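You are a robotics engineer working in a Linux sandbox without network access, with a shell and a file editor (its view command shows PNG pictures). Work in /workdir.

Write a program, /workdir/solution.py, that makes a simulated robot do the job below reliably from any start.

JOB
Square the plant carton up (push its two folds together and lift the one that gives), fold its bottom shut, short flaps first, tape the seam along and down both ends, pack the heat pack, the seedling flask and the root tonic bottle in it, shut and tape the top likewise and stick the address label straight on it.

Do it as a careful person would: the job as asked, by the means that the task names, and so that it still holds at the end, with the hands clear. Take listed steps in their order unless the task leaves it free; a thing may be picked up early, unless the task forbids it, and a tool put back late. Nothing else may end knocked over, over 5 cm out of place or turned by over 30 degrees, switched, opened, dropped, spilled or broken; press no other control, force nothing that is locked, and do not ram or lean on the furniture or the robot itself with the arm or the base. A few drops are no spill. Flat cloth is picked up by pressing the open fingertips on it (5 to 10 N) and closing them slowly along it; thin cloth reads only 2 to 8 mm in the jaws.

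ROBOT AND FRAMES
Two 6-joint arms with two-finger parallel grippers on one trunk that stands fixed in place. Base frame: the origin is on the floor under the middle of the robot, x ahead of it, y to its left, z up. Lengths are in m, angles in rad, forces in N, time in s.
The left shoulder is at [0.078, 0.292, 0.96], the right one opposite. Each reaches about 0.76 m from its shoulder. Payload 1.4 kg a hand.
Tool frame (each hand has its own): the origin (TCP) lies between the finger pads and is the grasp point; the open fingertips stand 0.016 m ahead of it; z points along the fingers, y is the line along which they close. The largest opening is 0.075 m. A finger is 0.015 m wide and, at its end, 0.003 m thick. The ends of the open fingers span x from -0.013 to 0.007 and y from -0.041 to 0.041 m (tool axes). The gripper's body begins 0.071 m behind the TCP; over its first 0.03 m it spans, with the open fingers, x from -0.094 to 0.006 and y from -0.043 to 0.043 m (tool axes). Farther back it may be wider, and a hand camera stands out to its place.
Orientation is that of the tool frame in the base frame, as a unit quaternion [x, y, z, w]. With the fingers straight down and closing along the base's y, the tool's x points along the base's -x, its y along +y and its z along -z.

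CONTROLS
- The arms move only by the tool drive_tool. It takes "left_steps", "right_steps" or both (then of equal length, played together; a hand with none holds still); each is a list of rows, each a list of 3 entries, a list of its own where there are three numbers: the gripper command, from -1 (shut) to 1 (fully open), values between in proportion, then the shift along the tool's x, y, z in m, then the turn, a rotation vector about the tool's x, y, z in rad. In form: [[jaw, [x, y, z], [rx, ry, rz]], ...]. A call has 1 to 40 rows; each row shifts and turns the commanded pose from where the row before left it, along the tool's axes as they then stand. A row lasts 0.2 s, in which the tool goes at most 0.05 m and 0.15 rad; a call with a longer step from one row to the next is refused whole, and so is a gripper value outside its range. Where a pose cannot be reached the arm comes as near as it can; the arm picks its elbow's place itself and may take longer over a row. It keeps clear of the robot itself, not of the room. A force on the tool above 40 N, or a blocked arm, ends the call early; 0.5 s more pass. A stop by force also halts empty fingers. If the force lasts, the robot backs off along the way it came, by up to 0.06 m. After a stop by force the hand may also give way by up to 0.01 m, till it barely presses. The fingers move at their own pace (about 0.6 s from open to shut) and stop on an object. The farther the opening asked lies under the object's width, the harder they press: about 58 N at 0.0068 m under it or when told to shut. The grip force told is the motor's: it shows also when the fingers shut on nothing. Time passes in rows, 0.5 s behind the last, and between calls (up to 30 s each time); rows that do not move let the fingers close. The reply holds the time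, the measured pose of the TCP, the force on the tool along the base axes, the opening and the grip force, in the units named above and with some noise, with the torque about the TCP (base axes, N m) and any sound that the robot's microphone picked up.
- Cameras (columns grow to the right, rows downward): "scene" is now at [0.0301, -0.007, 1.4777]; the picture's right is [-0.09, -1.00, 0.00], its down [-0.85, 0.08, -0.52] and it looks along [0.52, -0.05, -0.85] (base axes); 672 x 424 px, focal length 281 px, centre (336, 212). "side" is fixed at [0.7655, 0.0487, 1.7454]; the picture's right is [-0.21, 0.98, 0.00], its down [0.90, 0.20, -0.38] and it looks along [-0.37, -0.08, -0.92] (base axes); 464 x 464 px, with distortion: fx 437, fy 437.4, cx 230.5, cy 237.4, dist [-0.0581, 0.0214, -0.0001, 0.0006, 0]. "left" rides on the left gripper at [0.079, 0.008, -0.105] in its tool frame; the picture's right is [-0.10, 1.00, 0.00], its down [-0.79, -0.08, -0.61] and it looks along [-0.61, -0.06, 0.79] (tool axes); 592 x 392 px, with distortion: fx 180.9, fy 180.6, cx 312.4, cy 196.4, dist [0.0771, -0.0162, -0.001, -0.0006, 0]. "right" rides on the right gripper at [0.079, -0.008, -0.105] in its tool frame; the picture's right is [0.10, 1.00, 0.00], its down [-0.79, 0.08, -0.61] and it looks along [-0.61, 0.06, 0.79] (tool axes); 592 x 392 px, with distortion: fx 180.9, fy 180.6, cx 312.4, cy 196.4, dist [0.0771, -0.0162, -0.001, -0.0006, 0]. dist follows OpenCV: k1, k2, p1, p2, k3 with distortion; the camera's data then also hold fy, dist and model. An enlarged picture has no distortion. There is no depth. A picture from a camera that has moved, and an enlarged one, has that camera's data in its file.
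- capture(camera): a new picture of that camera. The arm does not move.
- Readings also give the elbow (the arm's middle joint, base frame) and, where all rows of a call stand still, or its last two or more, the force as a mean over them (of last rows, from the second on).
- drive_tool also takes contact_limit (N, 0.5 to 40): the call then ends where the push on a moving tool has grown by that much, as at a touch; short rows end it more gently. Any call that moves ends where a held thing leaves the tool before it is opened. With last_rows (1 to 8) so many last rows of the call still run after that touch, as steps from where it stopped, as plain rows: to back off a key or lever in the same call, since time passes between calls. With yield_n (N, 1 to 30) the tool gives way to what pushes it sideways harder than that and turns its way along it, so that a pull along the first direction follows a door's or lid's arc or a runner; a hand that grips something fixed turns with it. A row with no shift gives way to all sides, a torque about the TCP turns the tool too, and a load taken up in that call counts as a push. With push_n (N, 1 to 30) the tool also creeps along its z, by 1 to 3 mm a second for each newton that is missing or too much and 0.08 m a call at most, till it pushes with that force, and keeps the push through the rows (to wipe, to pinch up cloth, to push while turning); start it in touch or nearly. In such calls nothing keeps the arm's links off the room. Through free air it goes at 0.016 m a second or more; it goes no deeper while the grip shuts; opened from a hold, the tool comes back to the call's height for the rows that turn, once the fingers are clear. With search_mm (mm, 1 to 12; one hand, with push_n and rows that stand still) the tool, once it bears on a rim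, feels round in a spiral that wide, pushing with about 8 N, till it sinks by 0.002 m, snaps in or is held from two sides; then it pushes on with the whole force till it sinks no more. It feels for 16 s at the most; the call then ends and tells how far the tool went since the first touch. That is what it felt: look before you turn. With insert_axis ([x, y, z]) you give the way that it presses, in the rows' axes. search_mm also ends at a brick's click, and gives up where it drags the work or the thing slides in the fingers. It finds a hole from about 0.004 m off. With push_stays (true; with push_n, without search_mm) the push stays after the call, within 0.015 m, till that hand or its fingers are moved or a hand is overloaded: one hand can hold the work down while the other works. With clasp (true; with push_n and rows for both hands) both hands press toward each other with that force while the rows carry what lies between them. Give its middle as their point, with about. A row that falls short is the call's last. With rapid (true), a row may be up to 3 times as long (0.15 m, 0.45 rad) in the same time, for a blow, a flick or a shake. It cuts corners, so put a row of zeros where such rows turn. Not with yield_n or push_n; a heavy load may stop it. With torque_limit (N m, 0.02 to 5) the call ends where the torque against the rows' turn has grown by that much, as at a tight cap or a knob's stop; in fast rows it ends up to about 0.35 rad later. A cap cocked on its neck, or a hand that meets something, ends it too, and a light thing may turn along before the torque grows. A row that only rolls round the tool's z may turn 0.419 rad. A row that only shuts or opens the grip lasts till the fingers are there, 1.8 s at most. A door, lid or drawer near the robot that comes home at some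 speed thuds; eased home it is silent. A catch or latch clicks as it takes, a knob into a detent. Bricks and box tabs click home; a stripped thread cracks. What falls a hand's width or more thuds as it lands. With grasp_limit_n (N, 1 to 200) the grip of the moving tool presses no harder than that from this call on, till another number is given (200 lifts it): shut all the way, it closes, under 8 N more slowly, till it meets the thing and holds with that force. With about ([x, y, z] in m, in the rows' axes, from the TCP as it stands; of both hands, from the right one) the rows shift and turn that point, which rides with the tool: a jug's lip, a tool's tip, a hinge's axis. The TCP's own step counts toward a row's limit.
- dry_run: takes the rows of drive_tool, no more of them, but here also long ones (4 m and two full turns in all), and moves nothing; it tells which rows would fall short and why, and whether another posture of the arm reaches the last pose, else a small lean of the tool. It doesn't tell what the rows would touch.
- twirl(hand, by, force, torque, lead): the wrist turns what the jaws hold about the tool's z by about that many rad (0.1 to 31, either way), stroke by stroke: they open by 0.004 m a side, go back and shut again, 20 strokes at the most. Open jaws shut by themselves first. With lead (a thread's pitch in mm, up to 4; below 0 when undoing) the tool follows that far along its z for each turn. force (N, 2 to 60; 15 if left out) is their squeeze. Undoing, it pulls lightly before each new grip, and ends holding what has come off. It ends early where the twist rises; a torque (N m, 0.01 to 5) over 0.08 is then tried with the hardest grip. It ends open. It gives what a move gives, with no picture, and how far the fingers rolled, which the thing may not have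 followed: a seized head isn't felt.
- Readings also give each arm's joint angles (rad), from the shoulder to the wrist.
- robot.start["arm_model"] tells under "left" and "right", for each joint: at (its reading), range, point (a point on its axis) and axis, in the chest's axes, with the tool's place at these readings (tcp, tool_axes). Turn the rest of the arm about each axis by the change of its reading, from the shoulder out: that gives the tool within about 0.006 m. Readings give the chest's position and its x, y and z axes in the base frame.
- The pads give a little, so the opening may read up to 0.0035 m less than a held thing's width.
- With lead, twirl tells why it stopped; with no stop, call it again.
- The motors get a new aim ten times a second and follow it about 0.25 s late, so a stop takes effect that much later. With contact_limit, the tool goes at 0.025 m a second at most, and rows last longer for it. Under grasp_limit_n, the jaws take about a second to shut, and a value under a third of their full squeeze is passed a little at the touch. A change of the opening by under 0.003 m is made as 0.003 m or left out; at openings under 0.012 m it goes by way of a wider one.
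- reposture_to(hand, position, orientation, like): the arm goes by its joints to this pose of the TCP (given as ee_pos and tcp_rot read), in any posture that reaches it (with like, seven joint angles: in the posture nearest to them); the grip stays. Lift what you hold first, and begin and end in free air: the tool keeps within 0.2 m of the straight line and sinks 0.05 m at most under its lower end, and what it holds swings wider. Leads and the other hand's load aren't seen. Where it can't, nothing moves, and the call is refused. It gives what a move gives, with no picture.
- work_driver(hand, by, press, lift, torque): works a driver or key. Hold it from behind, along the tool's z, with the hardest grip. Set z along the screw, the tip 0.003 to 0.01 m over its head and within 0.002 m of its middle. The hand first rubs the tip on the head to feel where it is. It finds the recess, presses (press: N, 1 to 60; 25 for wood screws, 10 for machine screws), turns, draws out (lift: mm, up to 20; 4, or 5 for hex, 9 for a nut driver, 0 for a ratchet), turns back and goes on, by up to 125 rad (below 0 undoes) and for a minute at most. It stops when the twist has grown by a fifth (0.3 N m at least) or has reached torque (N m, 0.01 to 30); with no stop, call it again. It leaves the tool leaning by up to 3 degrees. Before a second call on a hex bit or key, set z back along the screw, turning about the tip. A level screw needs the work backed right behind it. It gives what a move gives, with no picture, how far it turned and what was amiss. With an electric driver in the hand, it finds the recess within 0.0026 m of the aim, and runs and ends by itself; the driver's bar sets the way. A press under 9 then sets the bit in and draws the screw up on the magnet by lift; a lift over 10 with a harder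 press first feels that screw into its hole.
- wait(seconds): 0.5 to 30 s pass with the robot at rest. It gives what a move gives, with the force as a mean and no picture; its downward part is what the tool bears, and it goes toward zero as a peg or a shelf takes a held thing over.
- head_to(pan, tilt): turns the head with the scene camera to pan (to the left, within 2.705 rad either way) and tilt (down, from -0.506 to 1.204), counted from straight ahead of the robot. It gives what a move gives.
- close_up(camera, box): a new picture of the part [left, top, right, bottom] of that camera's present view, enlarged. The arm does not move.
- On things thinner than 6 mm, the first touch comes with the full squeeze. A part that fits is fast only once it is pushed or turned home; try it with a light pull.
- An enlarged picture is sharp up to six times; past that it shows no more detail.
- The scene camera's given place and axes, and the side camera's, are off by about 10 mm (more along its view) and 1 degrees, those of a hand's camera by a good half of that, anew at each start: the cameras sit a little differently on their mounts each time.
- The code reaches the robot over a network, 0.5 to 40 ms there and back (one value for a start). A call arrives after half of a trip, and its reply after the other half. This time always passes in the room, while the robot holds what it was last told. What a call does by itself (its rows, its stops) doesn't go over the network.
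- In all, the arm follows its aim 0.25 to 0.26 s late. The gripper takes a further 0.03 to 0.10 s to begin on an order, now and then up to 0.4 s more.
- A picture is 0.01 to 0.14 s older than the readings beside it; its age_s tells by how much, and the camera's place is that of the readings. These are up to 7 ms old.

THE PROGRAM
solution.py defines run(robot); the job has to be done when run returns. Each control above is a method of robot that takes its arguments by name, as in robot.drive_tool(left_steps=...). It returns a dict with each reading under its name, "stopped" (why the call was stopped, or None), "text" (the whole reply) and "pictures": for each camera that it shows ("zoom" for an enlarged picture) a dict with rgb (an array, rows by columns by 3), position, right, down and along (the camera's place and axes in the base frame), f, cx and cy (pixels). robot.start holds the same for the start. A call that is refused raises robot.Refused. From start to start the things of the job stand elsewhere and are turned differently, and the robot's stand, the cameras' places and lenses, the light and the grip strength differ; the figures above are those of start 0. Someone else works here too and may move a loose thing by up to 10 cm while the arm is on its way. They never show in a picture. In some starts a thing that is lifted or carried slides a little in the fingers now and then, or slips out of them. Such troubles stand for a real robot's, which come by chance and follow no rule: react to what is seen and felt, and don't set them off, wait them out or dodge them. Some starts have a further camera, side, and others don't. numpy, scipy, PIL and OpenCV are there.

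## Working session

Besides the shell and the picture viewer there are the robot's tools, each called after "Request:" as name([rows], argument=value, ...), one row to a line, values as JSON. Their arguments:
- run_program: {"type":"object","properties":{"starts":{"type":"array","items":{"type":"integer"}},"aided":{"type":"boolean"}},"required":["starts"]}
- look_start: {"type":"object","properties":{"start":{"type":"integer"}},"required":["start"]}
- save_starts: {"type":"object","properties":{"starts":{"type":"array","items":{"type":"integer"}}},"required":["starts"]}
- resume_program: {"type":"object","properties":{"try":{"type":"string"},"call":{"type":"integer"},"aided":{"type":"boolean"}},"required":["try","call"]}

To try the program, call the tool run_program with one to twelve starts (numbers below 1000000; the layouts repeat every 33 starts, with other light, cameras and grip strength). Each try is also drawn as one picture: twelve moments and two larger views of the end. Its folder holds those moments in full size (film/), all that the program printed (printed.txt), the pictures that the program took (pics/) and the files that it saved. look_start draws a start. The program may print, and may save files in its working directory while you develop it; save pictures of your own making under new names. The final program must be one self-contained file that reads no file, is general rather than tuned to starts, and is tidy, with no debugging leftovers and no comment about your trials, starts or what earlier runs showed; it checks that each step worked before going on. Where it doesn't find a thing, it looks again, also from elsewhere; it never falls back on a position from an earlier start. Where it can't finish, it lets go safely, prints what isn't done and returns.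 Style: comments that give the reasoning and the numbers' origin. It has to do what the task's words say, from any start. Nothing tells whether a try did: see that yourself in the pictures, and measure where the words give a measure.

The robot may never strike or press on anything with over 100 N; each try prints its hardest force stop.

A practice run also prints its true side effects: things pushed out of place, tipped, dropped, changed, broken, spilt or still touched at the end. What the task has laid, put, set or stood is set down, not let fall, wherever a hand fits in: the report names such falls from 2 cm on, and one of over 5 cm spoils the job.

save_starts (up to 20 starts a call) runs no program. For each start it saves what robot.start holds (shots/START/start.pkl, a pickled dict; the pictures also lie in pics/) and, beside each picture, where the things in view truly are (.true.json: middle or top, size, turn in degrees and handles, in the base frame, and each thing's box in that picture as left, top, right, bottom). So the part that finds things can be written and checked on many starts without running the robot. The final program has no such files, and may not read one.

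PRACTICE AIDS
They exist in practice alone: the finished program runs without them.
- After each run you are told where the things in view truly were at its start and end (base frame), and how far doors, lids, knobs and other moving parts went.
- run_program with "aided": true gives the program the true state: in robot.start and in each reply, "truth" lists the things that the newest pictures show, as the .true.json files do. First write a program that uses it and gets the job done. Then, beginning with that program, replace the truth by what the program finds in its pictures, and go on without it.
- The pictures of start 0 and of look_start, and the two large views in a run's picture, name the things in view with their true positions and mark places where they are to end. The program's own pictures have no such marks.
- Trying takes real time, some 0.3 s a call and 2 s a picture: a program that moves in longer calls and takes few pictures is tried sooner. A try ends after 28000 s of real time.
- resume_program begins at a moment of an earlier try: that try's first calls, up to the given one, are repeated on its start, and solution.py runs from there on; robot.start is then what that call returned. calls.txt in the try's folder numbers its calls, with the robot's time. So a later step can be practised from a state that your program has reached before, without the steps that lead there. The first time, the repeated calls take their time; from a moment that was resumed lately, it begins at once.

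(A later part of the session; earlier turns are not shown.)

```bash
cd /workdir && cat src/g_look.py src/f_carton.py
```

```text
# ------------------------------------------------------- keeping track of things

SEEN = 0.6              # the share of a thing's outline that must show
STRAY = 0.12            # a loose thing may have been moved by 0.1 m


class Looking(Room):
    """Where the loose things are. They are looked for again before each step, and from the hand before each grip."""

    def put(self, name, T):
        self.places[name], self.things[name] = T, shape_of(name, T)
        if name == "label":
            self.things["feeder"] = Thing(T @ FEEDER.T, FEEDER.half)

    def lifted(self, name):
        del self.places[name], self.things[name]

    def pick_up(self, arm, name, grip, width, force):
        """Shut the jaws, which stand round the thing with this grip, and see that they meet its width."""
        opening = arm.grip(SHUT, force)
        note("pick", name, opening, width)
        if not -0.006 < opening - width < 0.005:
            raise Mishap("the jaws missed the %s" % name)
        arm.load, self.taken = name, (self.places[name], grip)
        self.lifted(name)

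    def lost(self, arm):
        """What the hand held has slipped out of it."""
        name, (place, grip), arm.load, arm.weight = arm.load, self.taken, None, 0.0
        self.held[arm.hand] = np.zeros((0, 4))
        T = arm.aim @ inv(grip)
        self.put(name, flat_pose(*T[:2, 3], math.atan2(T[1, 0], T[0, 0]), FRAME_Z[name]))

    def set_table(self, edge, bench):
        """The leaflet's foot stands 0.42 m behind the table's edge, and it leans back by 36 degrees.

        The bench's own work lies from 0.165 m behind that edge and 0.08 m to the left of the table on.
        """
        self.table_edge, self.bench_edge = edge, bench
        self.things["shirts"] = Thing(pose((edge + 0.365, bench + 0.33, TABLE + 0.02)), (0.2, 0.25, 0.02))
        self.things["leaflet"] = Thing(pose((edge + 0.415, bench - 0.46, TABLE), rot(EY, rad(36))) @ pose((0.002, 0, 0.165)),
                                       (0.002, 0.26, 0.165))

    def see_thing(self, name, camera="scene"):
        """Look for it near where it was. Returns how far it has moved, or None if it is not to be seen."""
        old = self.places[name]
        if camera == "scene":
            view = self.eyes.close(np.vstack([corners(pose(old[:3, 3]), (STRAY, STRAY)), self.things[name].rim()[:, :3]]))
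        else:
            view = self.eyes.look(camera)
        T, share = find_thing(view, name, np.repeat(old[:2, 3], 2) + STRAY * vec(-1, 1, -1, 1))
        note("see", name, camera, T[:2, 3], math.degrees(math.atan2(T[1, 0], T[0, 0])), "share %.2f moved %.4f" % (share, apart(old, T)[0]))
        if share < SEEN:
            return None
        if name == "heat pack" and T[:3, 0] @ old[:3, 0] < 0:
            T = T @ pose(R=rot(UP, math.pi))
        self.put(name, T)
        return apart(old, T)[0]

    def search(self, name):
        """Look for it all over the table: from the head, and failing that from each hand."""
        x0, x1, finds = self.table_edge - 0.15 * (name == "gun"), self.table_edge + 0.44, []
        for y in (-0.25, 0.1, 0.45):
            view = self.eyes.close(corners(flat_pose((x0 + x1) / 2, y, 0), ((x1 - x0) / 2 + 0.03, 0.26), 0.0, 0.08), margin=0)
            finds.append(find_thing(view, name, (x0, x1, y - 0.21, y + 0.21)))
        for arm, y in ((self.rig.left, 0.35), (self.rig.left, 0.1), (self.rig.right, -0.2)):
            if max(share for _, share in finds) > SEEN + 0.1:
                break
            self.travel(arm, pose((0.48, y, 1.08), pointing(0, rad(55), math.pi)))
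            finds.append(find_thing(self.eyes.look(arm.hand), name, (x0, x1, y - 0.25, y + 0.25)))
            self.park(arm)
        T, share = max(finds, key=lambda find: find[1])
        if share < SEEN:
            raise Failed("the %s is not to be seen" % name)
        self.put(name, T)
        self.see_thing(name)

    def survey(self):
        """A thing that does not show now is hidden, and is taken to be where it was last seen.

        The head sees the bench too much from the side; what lies there is left to the hand's camera.
        """
        for name, T in list(self.places.items()):
            if T[1, 3] < self.bench_edge:
                self.see_thing(name)

    def see_from_afar(self, name, arm):
        """For a thing that does not show from near, as in the hand's own shadow."""
        if name != "gun" and self.see_thing(name) is not None:
            return
        self.travel(arm, lean_in(arm, shifted(arm.aim, 0.1 * UP)))
        if self.see_thing(name, arm.hand) is None:
            self.park(arm)
            if self.see_thing(name) is None:
                self.search(name)

    def reach_for(self, name, arm, plan):
        """Bring the hand near the thing and look from there. plan() gives the pose to look from and the pose to grip in.

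        Returns the latter, corrected by what was seen.
        """
        for _ in range(5):
            near, T = plan()
            before = self.places[name]
            self.travel(arm, near)
            arm.settle(0.003, 2)
            if self.see_thing(name, arm.hand) is None:
                self.see_from_afar(name, arm)
            if self.things[name].is_round:
                self.put(name, pose(self.places[name][:3, 3], before[:3, :3]))
            d, a = apart(before, self.places[name])
            if d < 0.012 and a < rad(8):
                if apart(arm.aim, near)[0] > 0.01:
                    self.travel(arm, near)
                return self.places[name] @ inv(before) @ T
            if d > 0.03:
                raise Mishap("the %s has been moved" % name)
        raise Failed("the %s is not to be seen from the hand" % name)


# ---------------------------------------------------------------- the carton

END, SIDE_WALL, RIM = LENGTH / 2 + BOARD, WIDTH / 2 + BOARD, HEIGHT / 2 + BOARD / 2     # outer half sizes when shut
TOP, BOTTOM = 1, -1
FRONT, RIGHT, BACK, LEFT = range(4)
LYING = np.column_stack([EY, UP, EX])       # the carton's axes as it lies at first, its bottom toward the robot


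class Carton:
    """Four walls hinged into a loop, with a flap at each end of each.

    T is its middle: x along the long walls, y from the front wall to the back wall, z toward the top flaps.
    angle is 0 when flat and a right angle when square; flaps[end] holds how far each flap is folded in.
    """

    def __init__(self, R, xy, angle=math.pi / 2, flaps=None):
        self.angle = angle
        self.flaps = {TOP: np.zeros(4), BOTTOM: np.zeros(4)} if flaps is None else {e: f.copy() for e, f in flaps.items()}
        self.T = pose((*xy[:2], 0.0), R)
        self.T[2, 3] = TABLE - self.plates()[..., 2].min()

    def hinges(self):
        """The four creases between the walls, from the left fold round by the front wall."""
        rise = WIDTH / 2 * vec(-math.cos(self.angle), math.sin(self.angle), 0)
        return np.array([s * LENGTH / 2 * EX + r * rise for s, r in ((1, -1), (-1, -1), (-1, 1), (1, 1))])

    def plates(self):
        """The eight corners of each wall and flap."""
        hinges, out = self.hinges(), []
        for i in range(4):
            a, b = hinges[i], hinges[(i + 1) % 4]
            along = unit(b - a)
            normal = vec(-along[1], along[0], 0)
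            short = BOARD * (i % 2)                     # the short flaps hinge one board lower, and are longer
            ends = np.array([a, b]) + BOARD / 2 * normal
            out.append((ends, -(HEIGHT / 2 - short) * UP, (HEIGHT - 2 * short) * UP, normal))
            for end in (TOP, BOTTOM):
                c, s = math.cos(self.flaps[end][i]), math.sin(self.flaps[end][i])
                out.append((ends + 0.003 * np.array([along, -along]), end * (HEIGHT / 2 - short) * UP,
                            (FLAP + short) * (end * c * UP - s * normal), c * normal + end * s * UP))
        ends, start, reach, normal = (np.array(a) for a in zip(*out))
        corner = (ends[:, :, None, None] + start[:, None, None, None] + vec(0, 1)[:, None, None] * reach[:, None, None, None]
                  + vec(-1, 1)[:, None] * BOARD / 2 * normal[:, None, None, None])
        return apply(self.T, corner.reshape(12, 8, 3))

    def gaps(self, balls, but=None):
        """Each ball's distance from the nearest wall or flap, leaving out the flap but (its wall and end)."""
        plates = self.plates()
        if but is not None:
            plates = np.delete(plates, 3 * but[0] + (1 if but[1] == TOP else 2), 0)
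        axes = np.stack([plates[:, i] - plates[:, 0] for i in (4, 2, 1)], 1)
        size = np.linalg.norm(axes, axis=2)
        p = np.einsum("pij,pbj->pbi", axes / size[..., None], balls[:, :3] - plates.mean(1)[:, None])
        return np.linalg.norm(np.maximum(np.abs(p) - size[:, None] / 2, 0), axis=2).min(0) - balls[:, 3]

    def upper_end(self):
        return TOP if self.T[2, 2] > 0 else BOTTOM

    def moved(self, T):
        """The same carton with its middle at T, on the table or not."""
        other = copy.copy(self)
        other.T = T
        return other

    def changed(self, shift=(0, 0), turn=0.0, angle=0.0):
        return Carton(rot(UP, turn) @ self.T[:3, :3], self.T[:2, 3] + shift, self.angle + angle, self.flaps)

    def hull(self):
        p = apply(inv(self.T), self.plates().reshape(-1, 3))
        return Thing(self.T @ pose((p.max(0) + p.min(0)) / 2), (p.max(0) - p.min(0)) / 2)

    def as_flat(self):
        """While it lies on its front wall: the frame that it would have if it fell flat."""
        R = self.T[:3, :3] @ LYING.T
        p = apply(self.T, self.hinges()[0]) - FLAT_HALF[1] * R[:, 1]
        return pose((*p[:2], TABLE), R)


def lying(C, angle):
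    """The carton opened by angle from its flat place C."""
    return Carton(C[:3, :3] @ LYING, apply(C, (0, WIDTH / 2 * (1 - math.cos(angle)), 0)), angle)


def covered(view, balls, margin):
    """The pixels that these balls may hide."""
    mask = np.zeros(view.rgb.shape[:2], np.uint8)
    depth = apply(inv(view.T), balls[:, :3])[:, 2]
    for uv, d, r in zip(view.project(balls[:, :3]), depth, balls[:, 3]):
        if d > 0.02 and np.abs(uv).max() < 5000:
            cv2.circle(mask, (int(uv[0]), int(uv[1])), int(view.f[0] * (r + margin) / d), 1, -1)
    return mask > 0


def card_evidence(view, arms):
    """1 where the picture shows card, lit or shaded, -1 where not, and 0 where an arm may hide it."""
    h, s, v = hsv_of(view.rgb)
    card = np.clip((s - 0.33) / 0.1, -1, 1)
    card = np.minimum(card, np.clip((16 - np.abs(h - 31)) / 4, -1, 1))
    card = np.minimum(card, np.clip((v - 0.05) / 0.03, -1, 1))
    card[(s > 0.76) & (v > 0.4)] = -1       # the heat pack's orange
    card[covered(view, arms, 0.03) & (card < 0)] = 0
    return card


def outline(view, plates, shrink=1):
    mask = np.zeros((int(view.size[1]) // shrink, int(view.size[0]) // shrink), np.uint8)
    for uv in view.project(plates):
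        points = np.round(((uv + 0.5) / shrink - 0.5) * 16).astype(np.int32)
        cv2.fillConvexPoly(mask, cv2.convexHull(points), 1, cv2.LINE_8, 4)
    return mask


def climb(score, x, steps, rounds):
    """Pattern search: try each step both ways, then halve the steps."""
    x, steps = np.array(x, float), np.array(steps, float)
    best = score(x)
    for _ in range(rounds):
        for _ in range(12):
            before = best
            for step in steps:
                for sign in (1, -1):
                    value = score(x + sign * step)
                    if value > best:
                        x, best = x + sign * step, value
                        break
            if best == before:
                break
        steps = steps / 2
    return x, best


def fit_carton(view, hidden, guess, shear=False, far=False):
    """The carton whose outline covers most card, the share of that outline that shows card, and its score."""
    evidence = card_evidence(view, hidden)

    def made(x):
        return guess.changed(x[:2], x[2], x[3])

    def scorer(shrink):
        small = cv2.resize(evidence, None, fx=1 / shrink, fy=1 / shrink, interpolation=cv2.INTER_AREA)
        return lambda x: float(small[:int(view.size[1]) // shrink, :int(view.size[0]) // shrink]
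                               [outline(view, made(x).plates(), shrink) > 0].sum())

    along = guess.T[:2, 0]
    steps = [(0.01, 0, 0, 0), (0, 0.01, 0, 0), (0, 0, 0.08, 0)]
    if shear:       # either long wall may be the one that is best seen
        steps += [(0, 0, 0, 0.1), (*(0.0075 * along), 0, 0.1), (*(-0.0075 * along), 0, 0.1)]
    starts = [np.zeros(4)]
    if far:
        starts += [vec(a, b, 0, 0) for a in (-0.07, 0, 0.07) for b in (-0.07, 0, 0.07) if a or b]
    coarse = scorer(1 if far else 2)
    x = max((climb(coarse, x, steps, 2) for x in starts), key=lambda r: r[1])[0]
    x, score = climb(scorer(1), x, np.array(steps) / 4, 3)
    seen = evidence[(outline(view, made(x).plates()) > 0) & (evidence != 0)]
    return made(x), (np.mean(seen > 0) if len(seen) > 300 else 0.0), score
```

```bash
cd /workdir && sed -n '/^def see_flat/,$p' src/e_cal.py | head -40; sed -n '/^class Eyes/,$p' src/c_see.py; grep -n "^def \|^class " src/e_cal.py src/c_see.py; cat src/i_turn.py
```

```text
def see_flat(eyes):
    guess = find_flat(eyes.look())
    if guess is None:
        return None, None
    view = eyes.close(corners(flat_pose(*guess), FLAT_HALF), margin=0.06)
    return fit_flat(view, guess), view


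def calibrate(rig, eyes):
    """Returns whether the offsets could be found."""
    guess, scene = see_flat(eyes)
    if guess is None:
        return False
    sightings, x = [], np.zeros(33)
    for hand in HANDS:
        for T in calibration_poses(hand, flat_pose(*guess), 9):
            rig.arm(hand).swing(T)
            view = eyes.look(hand)
            seen = sight_flat(view, flat_pose(*guess))
            if len(seen[0]) > 50:
                sightings.append((hand, rig.arm(hand).joints(), eyes.mount[hand], view, *seen))
        rig.arm(hand).swing(PARK[hand])
    after, _ = see_flat(eyes)
    if after is None or np.abs(after - guess).max() > 0.003 or not sightings:
        return False                        # the carton was moved meanwhile
    x, errors = solve_offsets(sightings, guess, x)
    sightings = [s for s, e in zip(sightings, errors) if e < 1.5]
    if min(sum(s[0] == h for s in sightings) for h in HANDS) < 6:
        return False
    x, errors = solve_offsets(sightings, guess, x)
    note("calibration", np.round(errors, 1))
    for hand, own in zip(HANDS, (x[3:18], x[18:])):
        rig.arm(hand).set_offset(own[:6], own[12:])
        eyes.fix[hand] = nudged(eyes.mount[hand], own[6:12]) @ inv(eyes.mount[hand])

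    # The scene camera: the edges it saw of the carton must fall where the hands found them.
    points, tangents, inward = flat_edges()
    seen, C, T0 = flat_pose(*guess), flat_pose(*(guess + x[:3])), scene.T
    ok, found, normal = find_edges(scene, blur(warmth(scene.rgb), 0.8), apply(seen, points),
                                   tangents @ seen[:3, :3].T, inward @ seen[:3, :3].T, 5, 8)
src/e_cal.py:11:class Eyes:
src/e_cal.py:53:def corners(C, half, z0=0.0, z1=None):
src/e_cal.py:58:def calibration_poses(hand, C, count):
src/e_cal.py:78:def not_fingers(view):
src/e_cal.py:84:def sight_flat(view, C):
src/e_cal.py:109:def solve_offsets(sightings, guess, x):
src/e_cal.py:126:def see_flat(eyes):
src/e_cal.py:134:def calibrate(rig, eyes):
src/c_see.py:7:class View:
src/c_see.py:55:def blur(image, sigma):
src/c_see.py:59:def hsv_of(rgb):
src/c_see.py:70:def warmth(rgb):
src/c_see.py:76:def along_edges(edges, spacing=0.008):
src/c_see.py:88:def find_edges(view, image, points, tangents, inward, reach, least, usable=None):
src/c_see.py:115:def robust_fit(residual, x, sigma, rounds=3, scale=0.7):
src/c_see.py:128:def nudged(T, x):
src/c_see.py:133:def flat_pose(x, y, yaw, z=TABLE):
src/c_see.py:146:def flat_edges():
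src/c_see.py:162:def card_mask(view):
src/c_see.py:167:def plan_grid(x0, x1, y0, y1, z, cell):
src/c_see.py:172:def find_rectangle(mask, grid, half, yaws, rim):
src/c_see.py:189:def find_flat(view):
src/c_see.py:197:def fit_flat(view, guess):


# ------------------------------------------------------- turning the carton over

CLASP = 7               # N from each side: ten times what the carton's weight needs
CLASP_OPENINGS = (0.05, 0.035)          # on the end walls and on the long walls
LEVEL = 0.19            # sine of the fingers' slope: steeper than 15 degrees, their tips slide on an upright wall
TIP_CORNER = {1: vec(0.007, 0, TIP), -1: vec(-0.0065, 0, TIP)}       # on the camera's side and on the other; the pads grip there


def level_frame(carton, axis=0):
    """At the carton's middle: y along this one of its axes, to the robot's left; z up."""
    u = unit(carton.T[:3, axis] * (1, 1, 0))
    u *= np.sign(u[1])
    return pose(carton.T[:3, 3], np.column_stack([np.cross(u, UP), u, UP]))


def heading_of(carton, axis=0):
    return math.atan2(*level_frame(carton, axis)[1::-1, 1])


def carton_way(carton, axis, xy, count, heading=math.pi / 2):
    """The carton on its way up, a quarter turn over about this axis, and down at its new place with the axis toward heading."""
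    F, lift, way = level_frame(carton, axis), 0.02, []
    for s in np.linspace(0, 1, count):
        R = rot(UP, min(1, 2 * s) * (heading - heading_of(carton, axis))) @ rot(F[:3, 1], s ** 1.5 * math.pi / 2)
        way.append(Carton(R @ carton.T[:3, :3], F[:2, 3] + s * (np.asarray(xy) - F[:2, 3]), carton.angle, carton.flaps))
    top = max(c.T[2, 3] for c in way) + lift
    heights = np.interp(np.linspace(0, 1, count), (0, 0.4, 0.75, 1), (way[0].T[2, 3] + lift, top, top, way[-1].T[2, 3] + lift))
    return [carton] + [c.moved(shifted(c.T, max(z - c.T[2, 3], lift) * UP)) for c, z in zip(way, heights)] + [way[-1]]


def clasp_way(hand, cartons, axis, pitch, x, z, inward, camera_in):
    """The hand's poses with both fingertips on the wall that faces along the axis, for each of these cartons.

    The hand swivels about the line between its fingertips, to point at least that far inward and to stay near level.
    """
    s, first, way = SIDE[hand], inv(cartons[0].T) @ level_frame(cartons[0], axis), []
    for c in cartons:
        T = c.T @ first
        slope = abs((T[:3, :3] @ rot(EY, pitch))[2, 0])
        a = max(inward, math.acos(LEVEL / max(slope, LEVEL)))
        way.append(T @ tip_pose(vec(x, s * (END, SIDE_WALL)[axis], z),
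                                rot(EY, pitch) @ rot(UP, -s * a) @ frame(EX, -s * camera_in * UP), TIP_CORNER[camera_in]))
    return way


def clasp_holds(axis):
    """For each spot on the two walls, the holds there. Both hands must press at the same spot, or the carton spins.

    The two fingertips stand along the wall's length where they can: that keeps the soft tube from shearing.
    """
    if axis == 1:
        return [[(rad(pitch), -0.075, 0.028, rad(inward), camera_in) for camera_in in (-1, 1) for inward in (55, 50) for pitch in (20, 15, 10, 25)]]
    return [[(rad(pitch), x, z, rad(inward), camera_in) for camera_in in (-1, 1) for inward in (60, 70, 80, 50)
             for pitch in (0, 15, -15, -30, -45) if abs(x) + 0.026 * math.sin(rad(abs(pitch))) < 0.048]
            for x, z in ((-0.03, 0.04), (-0.02, 0.025), (-0.038, 0.05))]


class Turning(Squaring):
    """The carton is carried and turned between both hands, as it is too wide for one and too light to grip hard."""

    def plan_turn(self, axis, xy, heading=math.pi / 2):
        states, best = carton_way(self.carton, axis, xy, 5, heading), (-1.0, None)
        for holds in clasp_holds(axis):
            i, k, room = self.best_ways({arm: [clasp_way(arm.hand, states, axis, *hold) for hold in holds] for arm in self.rig.arms},
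                                        states, dict.fromkeys(self.rig.arms, CLASP_OPENINGS[axis]), 0.015)
            note("carry", i, k, room)
            if room > best[0]:
                best = (room, (holds[i], holds[k]))
            if room > 0.012:
                break
        return best

    def turn_carton(self, axis, xy, heading=math.pi / 2):
        room, holds = self.plan_turn(axis, xy, heading)
        arms, way = self.rig.arms, carton_way(self.carton, axis, xy, 25, heading)
        paths = {arm: clasp_way(arm.hand, way, axis, *hold) for arm, hold in zip(arms, holds)}
        outward = {arm: [SIDE[arm.hand] * level_frame(c, axis)[:3, 1] for c in way] for arm in arms}

        def go(steps, force, away=0.0):
            return self.rig.play({arm: [shifted(paths[arm][i], away * outward[arm][i]) for i in steps] for arm in arms},
                                 {arm: [-force * outward[arm][i] for i in steps] for arm in arms})

        for arm, hold in zip(arms, holds):
            arm.jaw, arm.push_at = jaw_for(CLASP_OPENINGS[axis]), TIP_CORNER[hold[-1]]
            self.travel(arm, shifted(paths[arm][0], 0.015 * outward[arm][0] + 0.02 * UP))
        self.check_carton()
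        self.set_carton(self.carton, way[-1])
        go([0, 0], 0, 0.008)
        for arm in arms:
            arm.settle(0.002)
        go([0, 0], 0)
        go([0, 0], CLASP)
        if DEBUG: DEBUG("clasped")
        go(range(14), CLASP)
        if DEBUG: DEBUG("mid")
        go(range(14, len(way) - 1), CLASP)
        if DEBUG: DEBUG("turned")
        self.rig.move_both(*(shifted(paths[arm][-1], -0.002 * UP) for arm in arms), step=0.005, pushes=[arm.push for arm in arms])
        squeeze = sum((arm.aim - arm.read())[:3, 3] @ outward[arm][-1] for arm in arms)
        note("squeeze", squeeze)
        if squeeze > 0.03:
            raise Mishap("the carton has slipped from between the hands")
        go([-1, -1], 0)
        go([-1, -1], 0, 0.02)
        self.set_carton(way[-1])
```

```bash
cd /workdir && sed -n '133,208p' src/c_see.py; sed -n 11,52p src/e_cal.py; grep -h "squeeze\|entered\|pinned" runs/092_start*/log.txt | cut -c1-110 | head -40
```

```text
def flat_pose(x, y, yaw, z=TABLE):
    return pose((x, y, z), rot(UP, yaw))


# ---------------------------------------------------------- the flat carton
# Measured on the carton: inside 0.22 x 0.15, walls 0.111 high, flaps 0.075, board 0.0035 thick.
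# Flat, its frame has x toward the top flaps (the printed arrow), y to the left and z = 0 on the work top.

LENGTH, WIDTH, HEIGHT, FLAP, BOARD = 0.22, 0.15, 0.111, 0.0755, 0.0035
FLAT_HALF = ((HEIGHT + 2 * FLAP) / 2, (LENGTH + WIDTH) / 2)
FLAT_TOP = 0.0125


def flat_edges():
    """Edges of the upper layer and of the printed arrow, with the side on which the lit card lies."""
    z, h = FLAT_TOP, FLAT_HALF[0]
    edges = []
    for s in (1, -1):
        edges += [((s * h, -0.180, z), (s * h, 0.030, z), -s * EX),
                  ((s * 0.060, -0.182, z), (s * 0.128, -0.182, z), EY),
                  ((s * 0.060, 0.032, z), (s * 0.126, 0.032, z), -EY),
                  ((s * 0.060, 0.039, z - 0.0005), (s * 0.124, 0.039, z - 0.0005), EY),
                  ((s * 0.060, 0.182, 0.0075), (s * 0.124, 0.182, 0.0075), -EY),
                  ((-0.029, s * 0.0056, z), (0.003, s * 0.0056, z), s * EY),
                  ((0.0065, s * 0.0164, z), (0.032, s * 0.001, z), s * EY)]
    edges += [((-0.05, -0.185, z), (0.05, -0.185, z), EY)]
    return along_edges(edges, 0.006)


def card_mask(view):
    h, s, v = hsv_of(view.rgb)
    return ((h > 18) & (h < 42) & (s > 0.30) & (s < 0.72) & (v > 0.22)).astype(np.float32)


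def plan_grid(x0, x1, y0, y1, z, cell):
    xs, ys = np.arange(x0, x1, cell), np.arange(y0, y1, cell)
    return np.stack(np.broadcast_arrays(xs[:, None], ys[None, :], z), -1)


def find_rectangle(mask, grid, half, yaws, rim):
    """Where in a plan view a rectangle is fullest and the rim round it emptiest: (x, y, turn), fill less rim."""
    cell = grid[1, 0, 0] - grid[0, 0, 0]
    k = np.arange(-math.ceil((math.hypot(*half) + rim) / cell), math.ceil((math.hypot(*half) + rim) / cell) + 1) * cell
    best = (None, -1.0)
    for yaw in yaws:
        c, s = math.cos(yaw), math.sin(yaw)
        out = np.maximum(np.abs(c * k[:, None] + s * k) - half[0], np.abs(c * k - s * k[:, None]) - half[1])
        inside = np.clip(0.5 - out / cell, 0, 1)
        ring = np.clip(0.5 - (out - rim) / cell, 0, 1) - inside
        score = cv2.filter2D(mask, -1, inside / inside.sum() - ring / ring.sum(), borderType=cv2.BORDER_CONSTANT)
        row, col = np.unravel_index(np.argmax(score), score.shape)
        if score[row, col] > best[1]:
            best = (vec(*grid[row, col, :2], yaw), score[row, col])
    return best


def find_flat(view):
    """The card-coloured patch of the flat carton's size, or None."""
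    grid = plan_grid(0.15, 0.80, -0.45, 0.50, TABLE + FLAT_TOP, 0.003)
    place, score = find_rectangle(view.sample(card_mask(view), grid), grid, FLAT_HALF, np.radians(np.arange(-60, 61, 2)),
                                  0.03)
    return place if score > 0.7 else None


def fit_flat(view, guess):
    """x, y and turn of the flat carton from its edges."""
    points, tangents, inward = flat_edges()
    image, x = blur(warmth(view.rgb), 0.8), np.zeros(3)
    for reach in (14, 7, 3):
        C = flat_pose(*(guess + x))
        ok, found, normal = find_edges(view, image, apply(C, points), tangents @ C[:3, :3].T, inward @ C[:3, :3].T,
                                       reach, 8)
        x = robust_fit(lambda x: np.sum((view.project(apply(flat_pose(*(guess + x)), points)) - found) * normal, 1)[ok],
                       x, (0.05, 0.05, 0.3), scale=reach / 4)
    return guess + x

class Eyes:
    """Pictures with their cameras' corrected places."""

    def __init__(self, rig):
        self.rig = rig
        self.fix = {"scene": np.eye(4)}     # scene: a correction in the base frame, as the head keeps still
        self.wide = {}                      # each camera's last whole view, without its picture's pixels
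        self.mount = {}                     # hand: the true camera pose in the true tool frame

    def placed(self, camera, picture):
        view = View(picture)
        if camera == "scene":
            view.T = self.fix["scene"] @ view.T
        else:
            told = inv(self.rig.arm(camera).motor_pose()) @ view.T
            view.T = self.rig.arm(camera).read() @ self.fix.get(camera, np.eye(4)) @ told
        return view

    def look(self, camera="scene"):
        picture = self.rig.picture(camera)
        self.wide[camera] = View(picture)
        if camera != "scene":
            self.mount[camera] = inv(self.rig.arm(camera).motor_pose()) @ self.wide[camera].T
        return self.placed(camera, picture)

    def lens(self, camera):
        """The camera's whole view as it now stands, to aim with; it holds no new picture."""
        view = copy.copy(self.wide[camera])
        if camera == "scene":
            view.T = self.fix["scene"] @ view.T
        else:
            view.T = self.rig.arm(camera).read() @ self.fix.get(camera, np.eye(4)) @ self.mount[camera]
        return view

    def close(self, points, camera="scene", margin=0.1):
        """An enlarged picture of these points, or None if they are out of view."""
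        box = self.lens(camera).box_round(points, margin)
        if min(box[2] - box[0], box[3] - box[1]) < 12:
            return None
        return self.placed(camera, self.rig.picture(camera, box))


[211] entered [-0.1141  0.0148  0.0086] slid [ 0.009  -0.0016  0.0006]
[212] pinned [-0.1201  0.0142 -0.0019]
[240] entered [-0.1107  0.0124  0.0082] slid [ 0.0077  0.0007 -0.0002]
[241] pinned [-0.1161  0.0126 -0.0013]
[239] entered [-0.1144  0.0116  0.0093] slid [ 0.0085 -0.0025  0.0003]
[240] pinned [-0.1211  0.0098  0.0004]
[219] entered [-0.1116  0.0051  0.0091] slid [ 0.0106 -0.0002 -0.0001]
[220] pinned [-0.1182  0.0047 -0.0017]
[265] entered [-0.1015 -0.009   0.0155] slid [ 0.0131 -0.0002  0.0009]
[266] pinned [-0.1067 -0.014   0.004 ]
[323] entered [-0.1139  0.0103  0.0087] slid [ 0.0099 -0.0046  0.0002]
[324] pinned [-0.1198  0.0037 -0.0055]
[203] entered [-0.1135  0.0117  0.007 ] slid [ 0.0072  0.0009 -0.0005]
[204] pinned [-0.1194  0.0112 -0.0031]
[1011] entered [-0.1132  0.017   0.0089] slid [ 0.0114 -0.0002  0.0007]
[1012] pinned [-0.1188  0.0163 -0.0022]
```

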